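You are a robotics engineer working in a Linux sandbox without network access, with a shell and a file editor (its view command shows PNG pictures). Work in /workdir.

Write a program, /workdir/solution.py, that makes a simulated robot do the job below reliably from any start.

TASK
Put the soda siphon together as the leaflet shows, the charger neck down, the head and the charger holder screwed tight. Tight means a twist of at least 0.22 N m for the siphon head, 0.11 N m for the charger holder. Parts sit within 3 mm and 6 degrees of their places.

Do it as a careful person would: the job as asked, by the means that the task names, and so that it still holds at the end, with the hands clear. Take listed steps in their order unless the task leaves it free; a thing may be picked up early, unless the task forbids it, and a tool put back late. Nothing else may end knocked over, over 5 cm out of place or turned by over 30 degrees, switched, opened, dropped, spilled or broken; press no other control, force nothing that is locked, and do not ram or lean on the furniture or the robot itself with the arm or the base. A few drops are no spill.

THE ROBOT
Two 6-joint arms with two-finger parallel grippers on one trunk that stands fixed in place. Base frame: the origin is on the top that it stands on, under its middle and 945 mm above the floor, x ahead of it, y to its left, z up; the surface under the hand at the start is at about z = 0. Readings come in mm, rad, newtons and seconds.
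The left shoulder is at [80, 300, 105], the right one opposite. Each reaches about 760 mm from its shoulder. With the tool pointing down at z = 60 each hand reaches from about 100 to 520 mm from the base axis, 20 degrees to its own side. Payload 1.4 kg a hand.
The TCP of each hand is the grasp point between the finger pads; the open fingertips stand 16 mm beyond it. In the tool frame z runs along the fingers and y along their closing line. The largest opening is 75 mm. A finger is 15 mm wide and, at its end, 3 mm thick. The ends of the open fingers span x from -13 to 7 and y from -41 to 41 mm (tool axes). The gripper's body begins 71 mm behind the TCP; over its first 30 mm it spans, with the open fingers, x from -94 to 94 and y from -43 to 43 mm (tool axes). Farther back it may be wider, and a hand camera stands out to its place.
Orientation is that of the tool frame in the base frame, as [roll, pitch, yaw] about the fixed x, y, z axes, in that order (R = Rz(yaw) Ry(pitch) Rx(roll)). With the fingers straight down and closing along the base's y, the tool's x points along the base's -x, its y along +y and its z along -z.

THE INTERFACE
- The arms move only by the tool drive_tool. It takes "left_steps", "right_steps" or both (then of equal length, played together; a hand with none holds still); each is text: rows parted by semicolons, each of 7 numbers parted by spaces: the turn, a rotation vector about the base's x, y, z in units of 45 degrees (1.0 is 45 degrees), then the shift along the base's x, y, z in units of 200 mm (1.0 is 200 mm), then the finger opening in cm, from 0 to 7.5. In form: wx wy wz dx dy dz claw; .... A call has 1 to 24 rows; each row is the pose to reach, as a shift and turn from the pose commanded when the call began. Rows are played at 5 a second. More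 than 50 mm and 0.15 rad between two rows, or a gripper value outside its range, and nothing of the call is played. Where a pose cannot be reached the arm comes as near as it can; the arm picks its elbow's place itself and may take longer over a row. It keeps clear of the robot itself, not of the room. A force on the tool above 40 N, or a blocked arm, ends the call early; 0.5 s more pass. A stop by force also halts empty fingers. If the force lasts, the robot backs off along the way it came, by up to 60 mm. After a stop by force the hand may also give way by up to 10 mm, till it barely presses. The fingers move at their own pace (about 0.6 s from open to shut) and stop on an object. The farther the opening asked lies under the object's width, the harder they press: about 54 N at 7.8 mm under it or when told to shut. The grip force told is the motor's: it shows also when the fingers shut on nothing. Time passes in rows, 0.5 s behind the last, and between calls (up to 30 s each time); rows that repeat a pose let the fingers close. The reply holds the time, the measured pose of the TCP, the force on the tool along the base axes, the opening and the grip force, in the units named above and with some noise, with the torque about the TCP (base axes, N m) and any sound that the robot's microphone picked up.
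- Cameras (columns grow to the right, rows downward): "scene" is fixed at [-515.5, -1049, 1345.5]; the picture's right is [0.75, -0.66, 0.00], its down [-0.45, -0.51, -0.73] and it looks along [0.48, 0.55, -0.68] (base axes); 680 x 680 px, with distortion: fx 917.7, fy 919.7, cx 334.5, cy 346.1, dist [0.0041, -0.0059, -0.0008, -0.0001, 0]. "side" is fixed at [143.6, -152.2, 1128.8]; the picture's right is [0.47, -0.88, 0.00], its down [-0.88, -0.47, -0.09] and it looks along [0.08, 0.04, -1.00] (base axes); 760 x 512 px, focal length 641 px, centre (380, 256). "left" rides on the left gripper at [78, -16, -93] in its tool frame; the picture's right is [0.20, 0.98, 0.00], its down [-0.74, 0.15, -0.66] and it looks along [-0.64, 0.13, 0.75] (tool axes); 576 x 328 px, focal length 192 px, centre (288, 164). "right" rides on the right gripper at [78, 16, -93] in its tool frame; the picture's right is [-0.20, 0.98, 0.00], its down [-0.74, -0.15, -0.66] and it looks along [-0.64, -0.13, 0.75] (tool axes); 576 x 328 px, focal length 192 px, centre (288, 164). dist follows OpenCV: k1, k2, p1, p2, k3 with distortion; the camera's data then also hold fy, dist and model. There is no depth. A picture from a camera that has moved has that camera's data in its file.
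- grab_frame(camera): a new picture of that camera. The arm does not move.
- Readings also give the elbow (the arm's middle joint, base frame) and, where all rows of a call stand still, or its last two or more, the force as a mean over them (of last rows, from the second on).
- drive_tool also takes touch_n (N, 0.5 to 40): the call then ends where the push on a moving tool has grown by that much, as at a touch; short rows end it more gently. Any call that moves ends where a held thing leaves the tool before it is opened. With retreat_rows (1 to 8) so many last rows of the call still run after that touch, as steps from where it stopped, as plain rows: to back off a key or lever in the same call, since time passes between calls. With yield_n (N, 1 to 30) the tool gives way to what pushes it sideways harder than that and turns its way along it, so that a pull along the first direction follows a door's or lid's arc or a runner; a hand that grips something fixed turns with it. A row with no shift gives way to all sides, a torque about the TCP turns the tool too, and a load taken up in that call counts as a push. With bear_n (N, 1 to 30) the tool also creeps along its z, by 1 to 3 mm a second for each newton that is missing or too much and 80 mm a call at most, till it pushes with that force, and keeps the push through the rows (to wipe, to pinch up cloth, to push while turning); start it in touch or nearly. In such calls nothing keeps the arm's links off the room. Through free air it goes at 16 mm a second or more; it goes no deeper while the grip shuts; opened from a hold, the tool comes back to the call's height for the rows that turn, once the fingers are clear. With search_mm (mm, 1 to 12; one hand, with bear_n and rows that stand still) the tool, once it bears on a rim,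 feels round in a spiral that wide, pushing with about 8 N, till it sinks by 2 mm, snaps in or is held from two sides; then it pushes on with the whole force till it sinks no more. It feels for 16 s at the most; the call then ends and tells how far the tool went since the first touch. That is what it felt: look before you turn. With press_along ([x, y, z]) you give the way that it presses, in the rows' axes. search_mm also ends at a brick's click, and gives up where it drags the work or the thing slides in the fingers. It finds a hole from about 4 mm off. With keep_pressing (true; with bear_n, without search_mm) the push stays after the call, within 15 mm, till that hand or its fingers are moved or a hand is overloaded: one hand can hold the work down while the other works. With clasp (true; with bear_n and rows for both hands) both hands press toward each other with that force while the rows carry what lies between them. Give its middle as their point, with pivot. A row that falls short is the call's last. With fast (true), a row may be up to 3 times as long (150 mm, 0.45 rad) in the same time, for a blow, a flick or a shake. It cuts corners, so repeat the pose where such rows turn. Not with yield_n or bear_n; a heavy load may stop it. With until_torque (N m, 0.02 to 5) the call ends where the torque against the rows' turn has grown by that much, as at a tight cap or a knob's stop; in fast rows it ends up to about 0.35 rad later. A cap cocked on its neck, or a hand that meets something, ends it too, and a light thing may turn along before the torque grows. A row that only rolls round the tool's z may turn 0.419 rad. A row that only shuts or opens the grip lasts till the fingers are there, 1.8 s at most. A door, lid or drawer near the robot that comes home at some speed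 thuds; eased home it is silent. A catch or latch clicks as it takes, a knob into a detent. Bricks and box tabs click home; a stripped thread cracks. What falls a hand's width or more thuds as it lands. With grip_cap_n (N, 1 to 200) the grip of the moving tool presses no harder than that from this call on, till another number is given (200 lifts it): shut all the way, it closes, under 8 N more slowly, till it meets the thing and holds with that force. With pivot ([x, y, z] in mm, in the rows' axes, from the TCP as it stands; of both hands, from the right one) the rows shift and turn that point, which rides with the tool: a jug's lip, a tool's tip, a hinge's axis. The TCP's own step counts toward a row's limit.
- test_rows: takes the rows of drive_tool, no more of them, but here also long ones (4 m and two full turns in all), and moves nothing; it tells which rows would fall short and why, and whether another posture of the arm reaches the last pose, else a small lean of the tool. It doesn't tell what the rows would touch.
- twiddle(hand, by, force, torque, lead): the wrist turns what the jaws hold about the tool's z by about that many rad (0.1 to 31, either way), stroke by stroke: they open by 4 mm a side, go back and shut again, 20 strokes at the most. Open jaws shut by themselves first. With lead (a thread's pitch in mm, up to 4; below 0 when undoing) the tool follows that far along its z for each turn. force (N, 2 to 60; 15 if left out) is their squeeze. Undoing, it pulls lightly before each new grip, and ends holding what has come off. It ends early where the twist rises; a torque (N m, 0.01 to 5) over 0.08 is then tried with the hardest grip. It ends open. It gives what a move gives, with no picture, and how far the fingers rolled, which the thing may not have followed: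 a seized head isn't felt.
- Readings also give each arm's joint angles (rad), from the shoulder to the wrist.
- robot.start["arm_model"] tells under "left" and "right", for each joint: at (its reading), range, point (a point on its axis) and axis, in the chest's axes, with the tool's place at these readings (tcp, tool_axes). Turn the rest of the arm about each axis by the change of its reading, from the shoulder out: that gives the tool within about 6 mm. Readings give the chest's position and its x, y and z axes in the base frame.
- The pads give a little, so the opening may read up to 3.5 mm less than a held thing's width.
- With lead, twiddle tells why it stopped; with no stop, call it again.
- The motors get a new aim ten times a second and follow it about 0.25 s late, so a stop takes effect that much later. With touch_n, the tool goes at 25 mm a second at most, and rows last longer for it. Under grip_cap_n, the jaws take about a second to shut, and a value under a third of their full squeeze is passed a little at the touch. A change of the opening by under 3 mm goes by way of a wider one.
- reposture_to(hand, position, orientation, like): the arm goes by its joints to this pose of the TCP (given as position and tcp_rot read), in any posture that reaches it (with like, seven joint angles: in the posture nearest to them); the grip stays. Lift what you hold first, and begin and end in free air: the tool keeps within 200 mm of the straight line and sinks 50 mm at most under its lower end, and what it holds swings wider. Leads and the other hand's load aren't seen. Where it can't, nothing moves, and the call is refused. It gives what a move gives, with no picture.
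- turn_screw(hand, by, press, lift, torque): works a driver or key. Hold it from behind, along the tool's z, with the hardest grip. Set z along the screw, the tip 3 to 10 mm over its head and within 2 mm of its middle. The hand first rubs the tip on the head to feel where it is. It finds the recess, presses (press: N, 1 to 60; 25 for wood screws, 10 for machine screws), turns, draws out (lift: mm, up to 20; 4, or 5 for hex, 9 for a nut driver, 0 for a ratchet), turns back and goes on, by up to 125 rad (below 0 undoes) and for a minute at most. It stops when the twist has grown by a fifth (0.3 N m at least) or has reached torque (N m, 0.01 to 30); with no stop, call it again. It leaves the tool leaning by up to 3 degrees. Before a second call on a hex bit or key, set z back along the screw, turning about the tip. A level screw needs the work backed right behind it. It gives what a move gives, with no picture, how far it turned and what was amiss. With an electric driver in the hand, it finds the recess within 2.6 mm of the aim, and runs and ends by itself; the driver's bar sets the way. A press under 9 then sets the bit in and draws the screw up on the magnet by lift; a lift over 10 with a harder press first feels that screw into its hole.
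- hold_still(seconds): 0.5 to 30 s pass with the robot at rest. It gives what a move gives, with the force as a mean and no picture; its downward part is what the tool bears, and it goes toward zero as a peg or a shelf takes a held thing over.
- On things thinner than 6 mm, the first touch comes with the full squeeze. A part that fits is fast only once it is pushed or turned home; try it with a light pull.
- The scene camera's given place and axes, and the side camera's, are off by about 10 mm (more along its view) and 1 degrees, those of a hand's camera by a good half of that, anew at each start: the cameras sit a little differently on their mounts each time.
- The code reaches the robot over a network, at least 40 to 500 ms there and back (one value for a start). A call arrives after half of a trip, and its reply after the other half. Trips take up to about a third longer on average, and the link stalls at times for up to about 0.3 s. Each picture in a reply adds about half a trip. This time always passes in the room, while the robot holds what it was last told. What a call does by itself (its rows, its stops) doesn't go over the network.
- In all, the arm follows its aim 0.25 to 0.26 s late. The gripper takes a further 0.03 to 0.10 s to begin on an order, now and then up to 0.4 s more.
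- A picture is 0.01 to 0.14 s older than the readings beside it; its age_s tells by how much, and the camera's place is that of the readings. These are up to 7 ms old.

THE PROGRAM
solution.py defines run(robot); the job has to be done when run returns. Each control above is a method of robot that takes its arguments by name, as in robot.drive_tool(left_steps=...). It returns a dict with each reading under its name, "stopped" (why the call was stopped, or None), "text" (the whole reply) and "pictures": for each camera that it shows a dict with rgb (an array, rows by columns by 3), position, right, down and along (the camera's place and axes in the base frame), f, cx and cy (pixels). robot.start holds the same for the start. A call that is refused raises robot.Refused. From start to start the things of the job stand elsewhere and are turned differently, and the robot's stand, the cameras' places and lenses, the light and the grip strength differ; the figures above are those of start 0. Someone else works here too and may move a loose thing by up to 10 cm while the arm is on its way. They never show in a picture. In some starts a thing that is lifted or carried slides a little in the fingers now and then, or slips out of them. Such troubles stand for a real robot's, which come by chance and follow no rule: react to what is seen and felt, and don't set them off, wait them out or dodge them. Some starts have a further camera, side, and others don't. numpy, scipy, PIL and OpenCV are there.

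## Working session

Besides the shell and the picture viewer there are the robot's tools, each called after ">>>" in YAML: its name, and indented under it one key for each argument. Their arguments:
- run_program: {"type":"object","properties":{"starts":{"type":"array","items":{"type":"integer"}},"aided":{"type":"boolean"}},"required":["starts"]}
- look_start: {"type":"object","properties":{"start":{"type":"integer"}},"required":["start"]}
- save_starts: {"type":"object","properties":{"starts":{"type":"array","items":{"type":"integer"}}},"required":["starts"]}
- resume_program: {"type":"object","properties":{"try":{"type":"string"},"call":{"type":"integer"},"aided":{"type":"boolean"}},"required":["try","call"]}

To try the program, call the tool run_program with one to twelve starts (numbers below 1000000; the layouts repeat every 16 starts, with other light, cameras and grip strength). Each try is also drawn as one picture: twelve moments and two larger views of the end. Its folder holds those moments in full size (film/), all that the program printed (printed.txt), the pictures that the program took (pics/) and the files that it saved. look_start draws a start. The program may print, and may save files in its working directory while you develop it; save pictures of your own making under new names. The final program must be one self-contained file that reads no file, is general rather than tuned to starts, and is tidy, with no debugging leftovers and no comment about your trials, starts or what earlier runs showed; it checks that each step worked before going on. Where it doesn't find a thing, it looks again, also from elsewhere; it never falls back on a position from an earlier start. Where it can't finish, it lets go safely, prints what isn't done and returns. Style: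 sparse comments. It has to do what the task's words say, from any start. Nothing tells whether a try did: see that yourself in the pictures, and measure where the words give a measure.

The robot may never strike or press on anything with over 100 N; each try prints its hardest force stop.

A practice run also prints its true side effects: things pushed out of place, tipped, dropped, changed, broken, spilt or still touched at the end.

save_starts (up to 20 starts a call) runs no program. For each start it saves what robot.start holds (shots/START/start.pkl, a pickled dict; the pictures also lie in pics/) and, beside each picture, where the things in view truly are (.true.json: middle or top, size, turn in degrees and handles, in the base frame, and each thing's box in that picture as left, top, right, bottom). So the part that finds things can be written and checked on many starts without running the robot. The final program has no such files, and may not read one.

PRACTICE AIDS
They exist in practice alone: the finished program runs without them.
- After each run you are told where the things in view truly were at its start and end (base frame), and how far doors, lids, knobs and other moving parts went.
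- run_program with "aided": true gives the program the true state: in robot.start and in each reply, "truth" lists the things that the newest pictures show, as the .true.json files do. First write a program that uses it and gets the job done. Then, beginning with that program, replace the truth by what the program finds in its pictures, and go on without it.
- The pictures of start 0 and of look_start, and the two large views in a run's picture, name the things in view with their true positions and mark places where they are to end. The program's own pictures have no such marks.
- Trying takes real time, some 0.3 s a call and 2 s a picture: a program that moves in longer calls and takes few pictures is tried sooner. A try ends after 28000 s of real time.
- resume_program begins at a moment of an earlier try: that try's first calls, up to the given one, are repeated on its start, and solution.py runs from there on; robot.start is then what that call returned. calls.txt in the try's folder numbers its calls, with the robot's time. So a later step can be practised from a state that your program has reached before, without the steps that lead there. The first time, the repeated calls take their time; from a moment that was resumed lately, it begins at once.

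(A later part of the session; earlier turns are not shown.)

```bash
cd /workdir && cat src/c_world.py
```

```text
# ---------------------------------------------------------------- what is where

CAMERA_AT = np.array([77.9, -15.7, -93.1])
CAMERA_AXES = turn(rotvec([[0.2031, 0.9792, 0], [-0.7385, 0.153, -0.6567], [-0.643, 0.1334, 0.7542]]))
JOINT_OFFSET = np.array([0.9, 0.9, 0.9, 1.2, 1.8, 1.8]) * DEG
JOINT_PLAY = np.array([0.35, 0.3, 0.3, 0.5, 0.7, 0.7]) * DEG
GATE = 6
BLOCK_HALF = np.array([75.0, 30, 26])
MAST = np.c_[beads((0, 0, 110), (-165, 0, 630), 18), np.full(18, 32.0)]


class Arm:
    """`error` holds what the joint readings lack: six lasting offsets, then six of passing play."""

    def __init__(self, name, side, first):
        self.name, self.side, self.slot = name, side, slice(first, first + 12)
        self.error, self.slack = np.zeros(12), np.zeros(6)
        self.eye = CAMERA_AT * [1, side, 1]
        self.lens = np.diag([side, 1, 1]) @ CAMERA_AXES @ np.diag([1, side, 1])
        self.opening = self.width = FULL_OPEN
        self.read = self.torque = self.white = self.part = self.grip = self.way_out = None
        self.calibrated = False

    @property
    def q(self):
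        return self.read + self.error[:6] + self.error[6:]

    def pose(self):
        return forward(self.q, self.side)

    def balls(self):
        X, radii = arm_balls(self.q, self.side, self.width)
        return np.c_[X.reshape(-1, 3), np.resize(radii, X.size // 3)]

    def gaze(self, X):
        p, R = self.pose()
        return unit(X - p - R @ self.eye)

    def reaching(self, p, R):
        return inverse(p, R, self.side)[0]

    def supposed_at(self, q):
        return suppose(self, read=q - (self.q - self.read))

    def correct(self, step):
        self.error += step


class Part:
    """A round part; while `arm` carries it, its pose is kept in tool axes."""

    def __init__(self, name, shape, colour=None, coloured=None, p=None):
        self.name, self.shape, self.hull = name, shape, shape
        self.colour, self.coloured, self.shown = colour, coloured, WHOLE
        self.p, self.axis = p, UP
        self.arm = self.slot = None
        self.lost = False

    def frame(self):
        return self.arm.pose() if self.arm else (np.zeros(3), np.eye(3))

    def pose(self):
        p, R = self.frame()
        return p + R @ self.p, R @ self.axis

    def at(self, z):
        p, axis = self.pose()
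        return p + z * axis

    def bounds(self):
        return self.at(self.shape.height / 2), np.hypot(self.shape.height / 2, self.shape.radius) + 1

    def gap(self, X, hull=False):
        p, axis = self.pose()
        return (self.hull if hull else self.shape).gap(norm(across(X - p, axis)), (X - p) @ axis)

    def balls(self):
        """Balls that cover the part, from its lower end up, in the frame that its pose is kept in."""
        ring, balls = level(np.arange(8) * np.pi / 4) @ (turn(swing(UP, self.axis))).T, []
        for z in np.linspace(4, self.hull.height - 4, int(self.hull.height / 13)):
            radius = self.hull.radius_at(z) + 1
            size = min(radius, z + 10, 31)
            middles = self.p + z * self.axis + (ring * (radius - size) if radius - size > 5 else np.zeros((1, 3)))
            balls.append(np.c_[middles, np.full(len(middles), size)])
        return np.vstack(balls)

    def correct(self, step):
        if self.p is not None:
            self.p, self.axis = self.p + step[:3], turn(step[3:]) @ self.axis


class Box:
    def __init__(self, *half):
        self.half = np.array(half, float)
        self.p = self.R = self.slot = None

    def bounds(self):
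        return self.p, norm(self.half)

    def gap(self, X, hull=False):
        d = np.abs((X - self.p) @ self.R) - self.half
        return norm(np.maximum(d, 0)) + np.minimum(d.max(-1), 0)

    def correct(self, step):
        if self.p is not None:
            self.p = self.p + across(step[:3], UP)


def carry(twist, source, target):
    """A shift and turn (6 rows) about `source`, restated about `target`."""
    return np.vstack([twist[:3] - skew(target - source) @ twist[3:], twist[3:]])


class Belief:
    """One Kalman filter over the arms' joint errors and the parts' poses."""

    def __init__(self, arms, parts):
        self.bodies = list(arms) + list(parts)
        self.P = np.diag(np.r_[JOINT_OFFSET, JOINT_PLAY, JOINT_OFFSET, JOINT_PLAY, np.zeros(6 * len(parts))] ** 2)
        for i, part in enumerate(parts):
            part.slot = slice(24 + 6 * i, 30 + 6 * i)

    def reset(self, part, shift, lean, about=0):
        """Forget a part's past: its point at height `about` is known to `shift`, its axis to `lean`."""
        self.P[part.slot] = self.P[:, part.slot] = 0
        self.loosen(part, shift, lean, about)

    def tie(self, box, part):
        """A box's place is from now on corrected along with a part's."""
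        self.P[box.slot] = self.P[part.slot]
        self.P[:, box.slot] = self.P[:, part.slot]

    def loosen(self, part, shift, lean, about=0):
        L = carry(np.diag(np.r_[np.ones(3) * shift, np.ones(3) * lean]), about * part.axis, np.zeros(3))
        self.P[part.slot, part.slot] += L @ L.T

    def wander(self, arm, travel):
        play = slice(arm.slot.start + 6, arm.slot.stop)
        keep = np.exp(-travel / 0.25)
        arm.error[6:] *= keep
        self.P[play] *= keep[:, None]
        self.P[:, play] *= keep
        self.P[play, play] += np.diag(JOINT_PLAY ** 2 * (1 - keep ** 2) + np.minimum(0.5 * travel, 0.1 * DEG) ** 2)

    def twist(self, body, X):
        """How a body moves at X with the filter's state."""
        H = np.zeros((6, len(self.P)))
        if isinstance(body, Arm):
            H[:, body.slot] = np.tile(carry(jacobian(body.q, body.side), body.pose()[0], X), 2)
            return H
        H[:, body.slot] = carry(np.kron(np.eye(2), body.frame()[1]), body.at(0), X)
        return H + self.twist(body.arm, X) if body.arm else H

    def spread(self, a, b, X, axis=UP):
        """Covariance of two bodies' relative shift at X and their relative lean."""
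        H = self.twist(a, X) - self.twist(b, X)
        H[3:] = across(H[3:].T, axis).T
        return H @ self.P @ H.T

    def doubt(self, a, b, X, axis=UP):
        C = self.spread(a, b, X, axis)
        return tuple(np.sqrt(np.linalg.eigvalsh(C[i:i + 3, i:i + 3])[-1]) for i in (0, 3))

    def update(self, H, miss, noise, gate=np.inf):
        S = np.linalg.inv(H @ self.P @ H.T + noise)
        surprise = np.sqrt(miss @ S @ miss)
        if surprise < gate:
            K = self.P @ H.T @ S
            self.P -= K @ H @ self.P
            self.P = (self.P + self.P.T) / 2
            for body in self.bodies:
                body.correct((K @ miss)[body.slot])
        return surprise

    def observe(self, arm, part, sight, eye, gate):
        ray, reach = unit(sight.pivot - eye), norm(sight.pivot - eye)
        along, sideways = np.outer(ray, ray), np.eye(3) - np.outer(ray, ray)
        noise = np.linalg.inv(sight.info + np.diag([1e-5] * 3 + [1.0] * 3))
        miss = noise @ (sight.info + sight.prior) @ np.r_[sight.shift, rotvec(sight.R)]
        noise[:3, :3] += (0.0015 * reach) ** 2 * sideways + (0.4 / sight.girth * reach) ** 2 * along
        noise[3:, 3:] += (0.25 * DEG) ** 2 * along + (1.0 * DEG) ** 2 * sideways
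        return self.update(self.twist(part, sight.pivot) - self.twist(arm, sight.pivot), miss, noise, gate)


class World:
    def __init__(self):
        self.left, self.right = self.arms = Arm('left', 1, 0), Arm('right', -1, 12)
        self.bottle, self.sleeve, self.riser, self.head, self.charger, self.holder = self.parts = (
            Part('bottle', BOTTLE, ((-0.45, 0, 0.02), (0.45, 0.08, 0.08)), (25, 130)),
            Part('measuring sleeve', SLEEVE, ((0, -0.02, -0.02), (0.5, 0.08, 0.08)), (8, 48)),
            Part('riser tube', RISER, ((-0.6, -0.5, -0.5), (0.6, 0.22, 0.18)), (162, 169)),
            Part('siphon head', HEAD, ((-1.25, 0, -0.03), (0.5, 0.1, 0.1)), (6, 36)),
            Part('charger', CHARGER, ((-0.7, 0.22, 0.7), (0.6, 0.13, 0.22)), (26, 58)),
            Part('charger holder', HOLDER, ((-0.8, 0.95, 0.03), (0.6, 0.3, 0.15)), (10, 54)))
        self.head.hull = HEAD_WITH_LEVER
        self.block, self.leaflet = self.boxes = Box(*BLOCK_HALF), Box(157, 218, 46)
        self.belief = Belief(self.arms, self.parts + self.boxes)
        self.stands = [Part('stand', Shape([(r, 0), (r, 100)]), p=np.array(p, float))
                       for r, p in ((52, ARM_BASE), (52, ARM_BASE * [1, -1, 1]), (54, (0, 0, 0)))]
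        self.readings = None

    def other(self, arm):
        return self.right if arm is self.left else self.left

    def solids(self, *but):
        return [s for s in (*self.parts, *self.boxes, *self.stands) if s.p is not None and s not in but]

    def note(self, reply):
        self.readings = {name: value for name, value in reply.items() if name != 'pictures'}
        for arm in self.arms:
            read = np.array(reply[arm.name + '_joint angles'], float)[[0, 1, 3, 4, 5, 6]]
            if arm.read is not None:
                self.belief.wander(arm, np.maximum(np.abs(read - arm.read) - 0.001, 0))
                arm.slack = arm.slack + arm.read - read
            arm.read, arm.width = read, reply[arm.name + '_gripper_width']
            arm.torque = np.array(reply[arm.name + '_ft_torque'], float)

    def hand_view(self, arm, picture):
        """A hand's picture. The camera's seat on the hand is settled by how it sees the open fingers."""
        view = View(picture)
        view.eye, view.R = arm.eye, arm.lens
        if not arm.calibrated and arm.width > FULL_OPEN - 1:
            sight = find_fingers(view)
            if sight.quality > 0.5:
                arm.eye, arm.lens, arm.calibrated = arm.eye - sight.R.T @ sight.shift, arm.lens @ sight.R, True
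            view = View(picture)
            view.eye, view.R = arm.eye, arm.lens
        for piece in finger_corners(arm.width) + [HOUSING]:
            view.cover(piece)
        self.aim(arm, view)
        return view

    def aim(self, arm, view, part=None):
        """Give a hand's picture its camera's present place, and tell it what stands in the way."""
        p, R = arm.pose()
        view.eye, view.R, view.white = p + R @ arm.eye, arm.lens @ R.T, arm.white
        view.balls = np.vstack([self.other(arm).balls(), arm.balls()[:2 * UPPER_BALLS], MAST])
        view.solids = self.solids(part)

    def sight(self, arm, view, part):
        self.aim(arm, view, part)
        p, axis = part.pose()
        doubt, lean = self.belief.doubt(part, arm, part.at(np.clip(part.shown, 0, part.shape.height).mean()), axis)
        return find_round(view, part.shape, p, axis, doubt + 1.5, lean + 1.0 * DEG, part.shown)

    def see(self, arm, view, part, quality=0.45):
        """Look for a part where it is believed to be; if it is there, learn from it."""
        sight = self.sight(arm, view, part)
        good = sight.quality > quality and sight.count >= 20
        return good and self.belief.observe(arm, part, sight, view.eye, GATE) < GATE

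    def unsettle(self, part, shift, lean):
        """Allow that a part has slid between the jaws, or else over the counter."""
        if part.arm:
            self.belief.loosen(part, shift * np.array([1, 0.1, 1]), lean * np.array([0.1, 1, 0.1]), -part.p @ part.axis)
        else:
            self.belief.loosen(part, shift * np.array([1, 1, 0.1]), lean * np.array([0.1, 0.1, 1]), part.shape.height / 2)

    def follow(self, arm, view, part):
        """Like `see`, but the part may have slid a little."""
        if self.see(arm, view, part):
            return True
        kept = self.belief.P.copy()
        self.unsettle(part, 6, 8 * DEG)
        seen = self.see(arm, view, part, 0.55)
        if not seen:
            self.belief.P = kept
        return seen
```

```bash
cd /workdir && cat src/d_motion.py
```

```text
# ---------------------------------------------------------------- moving about

ROW_SHIFT, ROW_TURN, MOST_ROWS = 36.0, 0.12, 24
CEILING = 205.0


def strides(p, R):
    """Shift and turn between the poses that follow each other along the last pose axis."""
    cos = (dot(R[..., 1:, :, :], R[..., :-1, :, :]).sum(-1) - 1) / 2
    return norm(np.diff(p, axis=-2)), np.arccos(np.clip(cos, -1, 1))


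class Rig(World):
    def __init__(self, robot):
        super().__init__()
        self.robot, self.random = robot, np.random.default_rng(0)
        self.note(robot.start)

    def picture(self, arm):
        return self.robot.grab_frame(camera=arm.name)['pictures'][arm.name]

    def look(self, arm, *parts):
        """Take a picture by hand and tell, for each part asked, whether it is seen about where it should be."""
        view = self.hand_view(arm, self.picture(arm))
        return [self.follow(arm, view, part) for part in parts]

    def drive(self, arm, path, openings, **options):
        p0, R0 = forward(arm.read + arm.slack, arm.side)
        p, R = forward(path, arm.side)
        table = np.c_[rotvec(R @ R0.T) / (45 * DEG), (p - p0) / 200, openings / 10]
        steps = '; '.join(' '.join(f'{x:.5f}' for x in row) for row in table)
        try:
            reply = self.robot.drive_tool(**{arm.name + '_steps': steps}, **options)
        except self.robot.Refused as refusal:
            raise Trouble(f'a move of the {arm.name} arm was refused: {refusal}') from None
        self.note(reply)
        arm.slack = np.zeros(6) if reply['stopped'] else path[-1] - arm.read
        for hand in self.arms:
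            if hand.part and hand.opening == 0 and hand.width < hand.grip.width - 7:
                part = self.detach(hand)
                part.lost = True
                raise Trouble(f'the {part.name} slipped out of the {hand.name} hand')
        if reply['stopped']:
            raise Trouble(reply['stopped'])

    def play(self, arm, path, keep=0.8, openings=None, **options):
        """Drive through joint angles. The arm rests short of its command; all but `keep` of that is made up later."""
        path = np.asarray(path) - (arm.q - arm.read)
        openings = np.full(len(path), arm.opening) if openings is None else np.array(openings, float)
        arm.opening = openings[-1]
        for rows in np.array_split(np.arange(len(path)), -(-len(path) // MOST_ROWS)):
            self.drive(arm, path[rows], openings[rows], **options)
        if keep < 1:
            arm.slack = keep * np.clip(arm.slack, -DEG, DEG)

    def line(self, arm, p, R=None, step=ROW_SHIFT, about=None):
        """Joint angles on the way to a pose; the point `about` (else the TCP) goes straight."""
        p0, R0 = arm.pose()
        R = R0 if R is None else R
        lever = np.zeros(3) if about is None else R0.T @ (about - p0)
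        w = rotvec(R @ R0.T)
        n = int(max((norm(p - p0) + norm(lever) * norm(w) / 2) / step, norm(w) / ROW_TURN)) + 1
        t = np.arange(1, n + 1)[:, None] / n
        Rs = turn(t * w) @ R0
        q, room = inverse((p0 + R0 @ lever) * (1 - t) + (p + R @ lever) * t - Rs @ lever, Rs, arm.side)
        if room.min() < -0.08:
            raise Trouble(f'the {arm.name} arm cannot reach')
        return q

    def glide(self, arm, p, R=None, step=ROW_SHIFT, about=None, **options):
        self.play(arm, self.line(arm, p, R, step, about), **options)

    def nudge(self, arm, shift, **options):
        self.glide(arm, arm.pose()[0] + shift, **options)

    def jaws(self, arm, opening, **options):
        self.play(arm, [arm.q + arm.slack] * 2, 1, [opening] * 2, **options)

    def settle(self, arm, p, R, about=None, within=0.35):
        """Glide to a pose and repeat that until the readings agree."""
        lever = np.zeros(3) if about is None else arm.pose()[1].T @ (about - arm.pose()[0])
        for _ in range(4):
            self.glide(arm, p, R, 8, about, keep=0.35)
            at, turned = arm.pose()
            about = at + turned @ lever
            if norm((about - p - R @ lever) * [1, 1, 0.3]) < within:
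                break

    def attach(self, arm, part):
        """The jaws have shut on a part and so centred it."""
        p, R = arm.pose()
        z = -arm.grip.p @ arm.grip.axis
        held, part.axis = R.T @ (part.at(z) - p) * [1, 0, 1], unit(R.T @ part.axis * [1, 0, 1])
        part.p, part.arm, arm.part = held - z * part.axis, arm, part
        self.belief.reset(part, np.array([1.5, 0.5, 1.5]), np.array([1, 2, 1]) * DEG, z)

    def detach(self, arm):
        part = arm.part
        part.p, part.axis = part.pose()
        part.arm = arm.part = None
        self.belief.reset(part, 4, 3 * DEG, part.shape.height / 2)
        return part

    def gaps(self, arm, q, opening=None, load=None, touching=()):
        """For each pose and each ball of the arm, the distance to the nearest thing.

        The hand may meet what is in `touching`, and its fingers may then come down to the counter."""
        X, radii = arm_balls(q, arm.side, arm.width if opening is None else opening, load)
        floor = X[..., 2] + 10
        if touching:
            floor[..., -FINGER_BALLS:] += 12
        gap = np.minimum(ball_gap(X, np.vstack([self.other(arm).balls(), MAST])), floor)
        gap = np.minimum(gap, np.minimum(670 - X[..., 0], 720 - np.abs(X[..., 1])))
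        for solid in self.solids(arm.part):
            middle, size = solid.bounds()
            near = norm(X - middle) - radii < size + 70
            near[..., :UPPER_BALLS] &= solid is not self.stands[arm is self.right]
            near[..., LINK_BALLS:] &= solid not in touching
            gap[near] = np.minimum(gap[near], solid.gap(X[near], hull=True))
        own = norm(X[..., LINK_BALLS:, None, :] - X[..., None, :UPPER_BALLS:2, :]).min(-1) - 46
        gap[..., LINK_BALLS:] = np.minimum(gap[..., LINK_BALLS:], own)
        return gap - radii

    def route(self, arm, goal):
        """Joint angles of a short way that keeps well clear: above loose things, but with the bottle upright and low."""
        load, start, heavy = arm.part.balls() if arm.part else None, arm.q, arm.part is self.bottle
        ends, end_gaps = arm_balls(np.array([start, goal]), arm.side, arm.width, load)[0], self.gaps(
            arm, np.array([start, goal]), load=load)

        def through(vias, n):
            stops = np.concatenate([[[start]] * len(vias), vias, [[goal]] * len(vias)], 1)
            legs = np.linspace(stops[:, :-1], stops[:, 1:], n, endpoint=False, axis=2).reshape(len(vias), -1, 6)
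            q = np.concatenate([legs, stops[:, -1:]], 1)
            p, R = forward(q, arm.side)
            if heavy:
                R = turn(swing(R @ arm.part.axis, UP)) @ R
            exact, room = inverse(p, R, arm.side)
            return exact if heavy else q, p, R, room

        def spare(q, wanted):
            """The gap beyond the wanted one, of which less is asked near a tight start or goal."""
            away = norm(arm_balls(q, arm.side, arm.width, load)[0][..., None, :, :] - ends)
            need = np.minimum(wanted, (end_gaps - 3 + wanted / 80 * away).min(-2))
            return (self.gaps(arm, q, load=load) - need).min(-1)

        def cost(vias):
            q, p, R, room = through(vias, 7)
            shift, swung = strides(p, R)
            lowest = p[..., 2] + (-20 if load is None else np.minimum(R[..., 2, :] @ arm.part.p, -20))
            price = 1 + (np.abs(lowest - 35) if heavy else np.maximum(CEILING - lowest, 0)) / 40
            price += 50 * (room < 0.02) + 1000 * np.maximum(-room, 0) + (np.minimum(spare(q, 40), 0) / -9) ** 3
            return ((shift + 120 * swung) * (price[:, 1:] + price[:, :-1])).sum(1)

        size = min(np.abs(goal - start).max(), 0.5)
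        for attempt in range(5):
            best = beads(start, goal, 4)[1:3]
            for spread in np.geomspace(0.5 * size + 0.2 * attempt, 0.08 * size + 0.01, 5 + 4 * attempt):
                noise = spread * self.random.normal(size=(32, 1, 6)) + spread * self.random.normal(size=(32, 2, 6)) / 2
                vias = np.clip(best + noise * (np.arange(32) > 0)[:, None, None], JOINT_LOW, JOINT_HIGH)
                best = vias[cost(vias).argmin()]
            q, p, R, room = (x[0] for x in through(best[None], 60))
            if spare(q, 14).min() >= 0 and room.min() > min(0, room[0], room[-1]) - 0.03:
                shift, swung = strides(p, R)
                pace = np.maximum(shift / ROW_SHIFT, swung / ROW_TURN) * (2 if heavy else 1)
                along = np.r_[0, np.cumsum(pace)]
                marks = np.linspace(0, along[-1], int(along[-1]) + 2)[1:]
                return np.stack([np.interp(marks, along, angle) for angle in q.T], 1)
        raise Trouble(f'no clear way for the {arm.name} arm')

    def travel(self, arm, goal, opening=None):
        if opening is not None:
            arm.opening = opening
        if np.abs(goal - arm.q).max() > 3 * DEG or abs(arm.opening - arm.width) > 3 and not arm.part:
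            with suppose(arm, width=max(arm.width, arm.opening)):
                path = self.route(arm, goal)
            self.play(arm, path)

    def viewpoint(self, arm, X, reaches, dips, merit, *targets):
        """Joint angles from which the hand's camera has X in plain view; `merit` rates the line of sight."""
        azimuth, reach, dip, off = grid(span(np.pi, 10 * DEG), reaches, np.array(dips) * DEG, [0, 9 * DEG, 18 * DEG]).T
        ray = level(azimuth) * np.cos(dip)[:, None] - UP * np.sin(dip)[:, None]
        eye, R = X - ray * reach[:, None], slanted(level(azimuth), 49 * DEG - dip + off)
        q, room = inverse(eye - R @ arm.eye, R, arm.side)
        ok = np.flatnonzero(room > 0.06)
        gap = self.gaps(arm, q[ok], FULL_OPEN).min(-1)
        ok, gap = ok[gap > 15], gap[gap > 15]
        if not len(ok):
            raise Trouble(f'the {arm.name} hand finds no place to look from')
        blockers = np.vstack([self.other(arm).balls(), MAST]), self.solids(*targets)
        seen = sum(in_sight(eye[ok], X + dz * UP + 0 * eye[ok], *blockers) for dz in (-12, 0, 12))
        score = seen - (np.maximum(45 - gap, 0) / 20) ** 2 - reach[ok] / 100 - 0.1 * norm(q[ok] - arm.q) - off[ok]
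        return q[ok[(score + 2 * np.minimum(room[ok], 0.2) + merit(ray[ok])).argmax()]]

    def rise(self, arm):
        p, R = arm.pose()
        self.glide(arm, np.r_[p[:2], max(p[2], 215)], slanted(unit(across(-R[:, 0], UP)), 25 * DEG))

    def withdraw(self, arm):
        """Open the jaws and take the fingers away from what they are round."""
        if arm.way_out is not None:
            for _ in range(2):
                if arm.opening < arm.grip.opening or arm.width < arm.grip.opening - 5:
                    with suppress(Trouble):
                        self.jaws(arm, arm.grip.opening)
            way_out, arm.way_out = arm.way_out, None
            self.nudge(arm, arm.pose()[1] @ way_out, step=18)

    def parked(self, arm):
        return arm.reaching(np.array([280.0, 330 * arm.side, 300]), slanted(level(0.0), 45 * DEG))

    def park(self, *arms):
        for arm in arms:
            self.withdraw(arm)
        for arm in arms:
            self.travel(arm, self.parked(arm), FULL_OPEN)
```

```bash
cd /workdir && cat src/e_search.py
```

```text
# ---------------------------------------------------------------- finding things

TOUR = np.array([[5, -15, 94, 82, 116, 87], [38, -7, 86, 79, 88, -6], [70, -1, 82, 80, 70, 59],
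                 [77, -6, 87, 81, 96, -86], [84, -3, 100, 76, 139, -109], [30, -39, 120, 82, 120, -110]]) * DEG
COUNTER = grid(np.arange(0, 450, 15.0), np.arange(-400, 450, 15.0), [0.0])
HOLE_PITCH = 50
BLOCK_TOP = np.array([(1, 1, 2), (-1, 1, 2), (-1, -1, 2), (1, -1, 2)]) * BLOCK_HALF
BOARD = np.array([(-95.0, 210, 1), (-95, -210, 1), (53, -210, 267), (53, 210, 267)])


def on_counter(X):
    return (X[:, 0] > -70) & (X[:, 0] < 620) & (np.abs(X[:, 1]) < 650)


def unlike(rays, earlier):
    """How far lines of sight differ from those used earlier."""
    return 2 * np.minimum(norm(rays[:, None] - np.array(earlier)).min(1), 1) if earlier else 0


@dataclass
class Shot:
    arm: Arm
    readings: dict
    picture: dict
    sights: dict


class Finder(Rig):
    def rests(self, part, fallen):
        """The poses that a part may rest in over the origin: foot, axis and the heights that show."""
        sunk = {self.riser: 6, self.charger: 36}.get(part)
        rests = [(sunk * UP, UP, (2 * BLOCK_HALF[2] + 1 - sunk, 999)) if sunk else (0 * UP, UP, WHOLE)]
        if fallen:
            azimuths = np.linspace(0, 2 * np.pi, int(min(part.shape.height / 2.4, 60)), endpoint=False)
            rests += [(*part.shape.lying(a), WHOLE) for a in azimuths]
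            if part is self.sleeve:
                rests.append((part.shape.height * UP, -UP, WHOLE))
            if part is self.charger:
                rests += [(rests[0][0], unit(UP + 0.35 * ahead), rests[0][2]) for ahead in level(np.arange(8) * np.pi / 4)]
        return rests

    def shoot(self, arm, parts, fallen, within=on_counter):
        shot = Shot(arm, self.readings, self.picture(arm), {})
        view = self.hand_view(arm, shot.picture)
        bare = view.visible(COUNTER, COUNTER)[0]
        if len(bare) > 100 or len(bare) and arm.white is None:
            arm.white = view.white = np.median(view.read(view.rgb, view.pixels(bare)), 0)
        for part in parts:
            shot.sights[part] = [] if view.white is None else scan(view, part, self.rests(part, fallen), within)
        return shot

    def tour(self, parts, fallen):
        """Let both hands look over the whole counter."""
        shots = []
        for arm in self.arms:
            for q in TOUR[self.gaps(arm, TOUR).min(-1) > 15]:
                self.travel(arm, q)
                shots.append(self.shoot(arm, parts, fallen))
            self.park(arm)
        return shots

    def replay(self, shots):
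        now = self.readings
        for i, shot in enumerate(shots):
            self.note(shot.readings)
            yield i, shot.arm, self.hand_view(shot.arm, shot.picture)
        self.note(now)

    def agree(self, shots, part):
        """Put a part where its sightings agree best; returns the numbers of the shots that bear that out."""
        found = [(i, s) for i, shot in enumerate(shots) for s in shot.sights[part] if s.merit > 0.3]
        if not found:
            return []
        number, merit, reach, foot, axis = map(np.array, zip(*((i, s.merit, s.reach, *s.rest[:2]) for i, s in found)))
        middle = foot + axis * np.mean(part.coloured)
        apart = norm(middle[:, None] - middle) / (0.13 * np.hypot(reach[:, None], reach))
        weight = np.exp(-apart ** 2 - (norm(axis[:, None] - axis) / 0.4) ** 2) * (merit - 0.3)
        support = np.array([(weight * (number == i)).max(1) for i in range(len(shots))]).T
        best = support.sum(1).argmax()
        if support[best].sum() < 0.3:
            return []
        weight = weight[best] / reach ** 2
        part.p, part.axis, part.shown = found[weight.argmax()][1].rest
        part.p = part.p + across(weight @ middle / weight.sum() - part.at(np.mean(part.coloured)), UP)
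        self.rest(part, 20)
        return np.flatnonzero(support[best] > 0.03)

    def rest(self, part, doubt):
        """A part has come to rest on the counter or in the block, within `doubt` of where it is believed to be."""
        lying, lever = abs(part.axis[2]) < 0.5, part is self.head
        lean = 8 if lying and lever else 4 if part.shown != WHOLE else 1.5 if lying or part is self.sleeve else 0.3
        shift = np.array([doubt, doubt, 3 if lying and lever else 0.5])
        self.belief.reset(part, shift, np.array([lean, lean, 10]) * DEG, np.mean(part.coloured) * lying)

    def find(self, shots, parts):
        """Find parts in shots, and measure them anew in the shots that show them; returns those still missing."""
        showing = {part: self.agree(shots, part) for part in parts}
        seen = set()
        for i, arm, view in self.replay(shots):
            seen |= {part for part in parts if i in showing[part] and self.see(arm, view, part)}
        for part in parts:
            part.lost = part not in seen
            if part.lost:
                part.p = None
        return [part for part in parts if part.lost]

    def fit_frame(self, shots, corners, places, steps):
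        """The place (x, y, turn) of a rectangle: the best of those given, then of others round it."""
        for slack in (3, 1):
            score = sum(frame_score(view, corners, places, slack) for _, _, view in self.replay(shots))
            best = places[score.argmax()]
            places = best + grid(*(span(1.5 * step, step / 4) for step in steps))
        return best

    def find_block(self, shots, part):
        x, y, offset, yaw = grid([-5, 0, 5], [-5, 0, 5], [0, HOLE_PITCH], span(np.pi, 4 * DEG)).T
        places = np.c_[part.p[:2] + np.c_[x, y] + offset[:, None] * level(yaw)[:, :2], yaw]
        x, y, yaw = self.fit_frame(shots, BLOCK_TOP, places, (4, 4, 3 * DEG))
        self.block.p, self.block.R = np.array([x, y, BLOCK_HALF[2]]), turn(yaw * UP)
        self.belief.tie(self.block, part)

    def find_leaflet(self, shots):
        places = grid(np.arange(380, 700, 16.0), span(500, 16), span(28 * DEG, 4 * DEG))
        x, y, yaw = self.fit_frame(shots, BOARD, places, (16, 16, 4 * DEG))
        self.leaflet.R = turn(yaw * UP) @ basis(unit(BOARD[3] - BOARD[0]), [0, -1, 0])
        self.leaflet.p = np.array([x, y, 0]) + turn(yaw * UP) @ BOARD.mean(0) + 40 * self.leaflet.R[:, 2]
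        self.belief.tie(self.leaflet, self.bottle)

    def survey(self):
        for arm in self.arms:
            if arm.name in self.robot.start['pictures']:
                self.hand_view(arm, self.robot.start['pictures'][arm.name])
            self.rise(arm)
        for arm in self.arms:
            self.travel(arm, TOUR[0], FULL_OPEN)
        shots = self.tour(self.parts, False)
        self.find(shots, self.parts)
        self.find_leaflet(shots)
        if not (self.riser.lost and self.charger.lost):
            self.find_block(shots, self.charger if self.riser.lost else self.riser)

    def locate(self, part):
        """Look for a lost part: first round where it last was, then everywhere."""
        last = None if part.p is None else across(part.at(part.shape.height / 2), UP)
        part.p, shots, rays = None, [], []
        if last is not None and part is not self.bottle:
            for arm in sorted(self.arms, key=lambda a: -a.side * last[1]):
                for _ in range(2):
                    with suppress(Trouble):
                        q = self.viewpoint(arm, last + 20 * UP, [290, 340], [50, 62, 74], lambda ray: unlike(ray, rays))
                        self.travel(arm, q, FULL_OPEN)
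                        shots.append(self.shoot(arm, [part], True, lambda X: norm(X - last) < 280))
                        rays.append(arm.gaze(last))
                self.park(arm)
                if not self.find(shots, [part]):
                    break
        if part.lost:
            shots += self.tour([part], True)
            if self.find(shots, [part]):
                raise Trouble(f'the {part.name} is nowhere to be seen')
        if part.shown != WHOLE and (self.block.p is None or self.block.gap(part.at(8)) > -8):
            self.find_block(shots, part)
```

```bash
cd /workdir && cat src/f_handle.py
```

```text
# ---------------------------------------------------------------- picking up and putting down

SPINS = np.arange(48) * 7.5 * DEG
GOOD = 0.6

Stance = namedtuple('Stance', 'merit R')
Move = namedtuple('Move', 'merit arm grip')


@dataclass(eq=False)
class Grip:
    """A part's pose in tool axes, its width there, the grip's force, and how much less good it is than others."""
    p: np.ndarray
    axis: np.ndarray
    width: float
    force: float
    cost: float

    @classmethod
    def on(cls, shape, force, z, tilt, short=0, cost=0):
        """At height z, the fingers `tilt` degrees off the part's axis and `short` of it."""
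        axis = -np.array([np.sin(tilt * DEG), 0, np.cos(tilt * DEG)])
        width = 2 * shape.radius_at(min(z, shape.height - 3))
        return cls(short * unit(across(UP, axis)) - z * axis, axis, width, force, cost)

    @property
    def opening(self):
        return min(self.width + 28, FULL_OPEN)

    @property
    def z(self):
        return -self.p @ self.axis


def grips(shape, force, *places):
    return [Grip.on(shape, force, *place, cost=0.04 * i) for i, place in enumerate(places)]


GRIPS = {
    'bottle': grips(BOTTLE, 200, (183, 35), (181, 50, 2), (178, 65, 2), (115, 90, 4), (130, 70), (120, -90)),
    'measuring sleeve': grips(SLEEVE, 15, (57, 35), (57, 50, 2), (61, 42), (55, 65, 5), (55, 78, 5), (55, 90, 5),
                              (55, -90, 5), (12, -125, 6)),
    'riser tube': grips(RISER, 20, (166, 55), (166, 65, 4), (165, 78, 6), (165, 90, 6), (165, -90, 6)),
    'siphon head': grips(HEAD, 40, (66.5, 42, 3), (65, 55, 3), (68, 25, 2), (61, 75, 3), (58, 90, 2), (58, -90, 2)),
    'charger': grips(CHARGER, 15, (54, 35), (52, 50), (50, 70, 8), (50, 90, 8), (45, -90, 8)),
    'charger holder': grips(HOLDER, 30, (52, 55), (54, 40), (56, 25), (48, 70, 3), (45, 90, 3), (40, -90, 3))}


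def onto(held, p, axis, R):
    """The tool pose nearest to the axes R that has what it holds at (p, axis)."""
    R = turn(swing(R @ held.axis, axis)) @ R
    return p - R @ held.p, R


def way_out(R):
    return unit(UP / 2 - R[..., 2])


def best_move(takes, puts):
    """The arm and grip that suit both ends of a move best."""
    moves = [Move(min(take.merit, puts[key].merit) + 0.05 * (take.merit + puts[key].merit) - key[1].cost, *key)
             for key, take in takes.items() if key in puts and min(take.merit, puts[key].merit) > 0]
    return max(moves, key=lambda move: move.merit, default=Move(-1, None, None))


class Handler(Finder):
    def stance(self, arm, grip, p, axis, lifts, touching):
        """The best tool axes for having a part at (p, axis), coming from behind and rising by `lifts`."""
        sideways = np.cross(UP, axis) if abs(axis[2]) < 0.9 else [0, 1, 0]
        R = turn(SPINS[:, None] * axis) @ basis(axis, sideways) @ basis(grip.axis, [0, 1, 0]).T
        tcp = p - R @ grip.p
        q, room = inverse(np.array([tcp + d * way_out(R) for d in (0, 30, 65)] + [tcp + h * UP for h in lifts]), R, arm.side)
        room, lowest = room.min(0), tcp[:, 2] + (R[:, 2] @ np.vstack(finger_corners(grip.opening)).T).min(1)
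        ok = np.flatnonzero((room > 0.02) & (lowest > 1.5))
        if not len(ok):
            return Stance(-1, None)
        gap, room = self.gaps(arm, q[:, ok], grip.opening, touching=touching).min((0, 2)), room[ok]
        merit = np.minimum(np.minimum((gap + 2) / 17, room / 0.15), 1)
        stretch = max(norm(p[:2] - ARM_BASE[:2] * [1, arm.side]) - 450, 0)
        merit *= 1 + 0.005 * np.minimum(gap, 40) + 0.4 * np.minimum(room, 0.4) - 0.04 * np.abs(q[0, ok, 5]) - stretch / 900
        return Stance(merit.max(), R[ok[merit.argmax()]])

    def stances(self, keys, p, axis, lifts, touching):
        return {(arm, grip): self.stance(arm, grip, p, axis, lifts, touching) for arm, grip in keys}

    def ways_to_hold(self, part):
        capped = part is self.bottle and part.shape.height > 205
        return [(arm, grip) for arm in self.arms for grip in GRIPS[part.name] if not (capped and grip.z > 150)]

    def on_bottle(self, part):
        if part is self.bottle or part.p is None or self.bottle.p is None:
            return False
        return norm(across(part.at(0) - self.bottle.p, UP)) < 25 and part.at(part.shape.height)[2] > 150

    def lift(self, part):
        """How far a part has to rise to be free."""
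        if self.on_bottle(part):
            return max(self.bottle.hull.height + 20 - part.at(0)[2], 10)
        return 40 + 0.7 * max(part.shown[0], 0)

    def takes(self, part, keys=None, gone=()):
        touching = [part, *gone, self.bottle] if self.on_bottle(part) else [part, *gone]
        return self.stances(keys or self.ways_to_hold(part), *part.pose(), [self.lift(part)], touching)

    def approach(self, arm, part, grip, R):
        """Bring the open fingers round a part, looking on the way."""
        p, R = onto(grip, *part.pose(), R)
        self.travel(arm, arm.reaching(p + 65 * way_out(R), R), grip.opening)
        self.unsettle(part, 4, 3 * DEG)
        for stage, back in enumerate((22, 0, 0, 0, 0)):
            if not self.look(arm, part)[0] and not self.look(arm, part)[0]:
                part.lost = True
                raise Trouble(f'the {part.name} is not where it was')
            p, R = onto(grip, *part.pose(), R)
            if stage > 1 and norm((p - arm.pose()[0]) * [1, 1, 0.8]) < 2:
                break
            arm.grip, arm.way_out = grip, R.T @ way_out(R) * 50
            self.settle(arm, p + back * way_out(R), R, within=1.5 if back else 0.7)
            self.unsettle(part, 0.7, 0.5 * DEG)

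    def shut(self, arm, part):
        for _ in range(2):
            self.jaws(arm, 0, grip_cap_n=arm.grip.force)
            if abs(arm.width - arm.grip.width + 1.5) < 3:
                return
        part.lost = True
        raise Trouble(f'the {arm.name} hand has not got the {part.name}')

    def pick(self, arm, part, grip, R):
        self.approach(arm, part, grip, R)
        self.shut(arm, part)
        lift = self.lift(part)
        self.attach(arm, part)
        self.look(arm, part)
        p, R = arm.pose()
        self.glide(arm, p + lift * UP, R, step=10)
        if arm.pose()[0][2] < p[2] + lift - 6:
            self.glide(arm, p + lift * UP, R, step=10, keep=0.2)
        part.shown = WHOLE
        self.unsettle(part, 1, 2 * DEG)
        self.look(arm, part)

    def held(self, arm):
        return replace(arm.grip, p=arm.part.p, axis=arm.part.axis)

    def let_go(self, arm):
        part = self.detach(arm)
        self.withdraw(arm)
        return part

    def put_down(self, arm, p, axis):
        part = arm.part
        merit, R = self.stance(arm, self.held(arm), p + 2 * UP, axis, [35], [part])
        if merit <= 0:
            raise Trouble(f'the {part.name} cannot be put down there')
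        self.travel(arm, arm.reaching(*onto(part, p + 35 * UP, axis, R)))
        for height in (12, -3 * axis[2]):
            self.unsettle(part, 1.5, 2 * DEG)
            self.look(arm, part)
            self.settle(arm, *onto(part, p + height * UP, axis, arm.pose()[1]), within=1)
        self.let_go(arm)
        part.p, part.axis = np.r_[part.p[:2], p[2]], axis
        self.rest(part, 4)
        part.lost = not self.look(arm, part)[0]
        if part.lost:
            raise Trouble(f'the {part.name} did not stay where it was put')

    def free_rests(self, part, spots):
        """Poses on the counter, clear of all else, that a part may be put down in, with what speaks against each."""
        rests = [(0 * UP, UP, 0)] if part not in (self.riser, self.charger) else []
        if part is not self.bottle:
            rests += [(*part.shape.lying(a), 0.3 if part is self.head else 0.05) for a in np.arange(8) * np.pi / 4]
        for spot in spots:
            for foot, axis, cost in rests:
                with suppose(part, p=spot + foot, axis=axis):
                    balls = part.balls()
                if min((solid.gap(balls[:, :3], hull=True) - balls[:, 3]).min() for solid in self.solids(part)) > 20:
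                    yield spot + foot, axis, cost

    def detour(self, part, takes, puts):
        """A move to a place on the counter from which the part is better to take: merit, move and pose."""
        spots = grid(np.arange(170, 400, 45.0), span(180, 45), [0])
        spots = spots[np.argsort(norm(spots - [280, 0, 0]) + 0.3 * norm(spots - part.at(0)))]
        first_keys, second_keys = ([key for key in ends if ends[key].merit > 0] for ends in (takes, puts))
        best = -1, None, None
        for tried, (p, axis, cost) in enumerate(self.free_rests(part, spots) if second_keys else ()):
            first = best_move(takes, self.stances(first_keys, p, axis, [35], [part]))
            if first.merit - cost > best[0]:
                second = best_move(self.stances(second_keys, p, axis, [40], [part]), puts)
                merit = min(first.merit, max(second.merit, 0.3)) - cost
                best = max(best, (merit, first, (p, axis)), key=lambda b: b[0])
            if best[0] > 1 - 0.005 * tried:
                break
        return best

    def fetch(self, part, puts):
        """Pick a part up so that it can go to the stances `puts`; if need be, put it down elsewhere first."""
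        for detours in range(3):
            takes = self.takes(part)
            move = best_move(takes, puts)
            merit, first, pose = self.detour(part, takes, puts) if move.merit < GOOD and detours < 2 else (-1, None, None)
            if first is None or move.merit > max(merit - 0.4, 0):
                break
            self.pick(first.arm, part, first.grip, takes[first.arm, first.grip].R)
            self.put_down(first.arm, *pose)
            self.park(first.arm)
        if move.arm is None:
            raise Trouble(f'neither hand can take the {part.name} to its place')
        self.pick(move.arm, part, move.grip, takes[move.arm, move.grip].R)
        return move.arm

    def empty_hands(self):
        """Put down on the counter what a hand still holds, and park both."""
        for arm in sorted(self.arms, key=lambda a: a.part is not None):
            if arm.part:
                part, held = arm.part, self.held(arm)
                if self.on_bottle(part):
                    self.nudge(arm, self.lift(part) * UP, step=10)
                spots = grid(np.arange(130, 430, 40.0), span(400, 40), [0])
                for p, axis, _ in self.free_rests(part, spots[np.argsort(norm(spots - part.at(0)))]):
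                    if self.stance(arm, held, p + 2 * UP, axis, [35], [part]).merit > GOOD:
                        self.put_down(arm, p, axis)
                        break
                else:
                    raise Trouble(f'there is no place to put the {part.name} down')
            self.park(arm)
```

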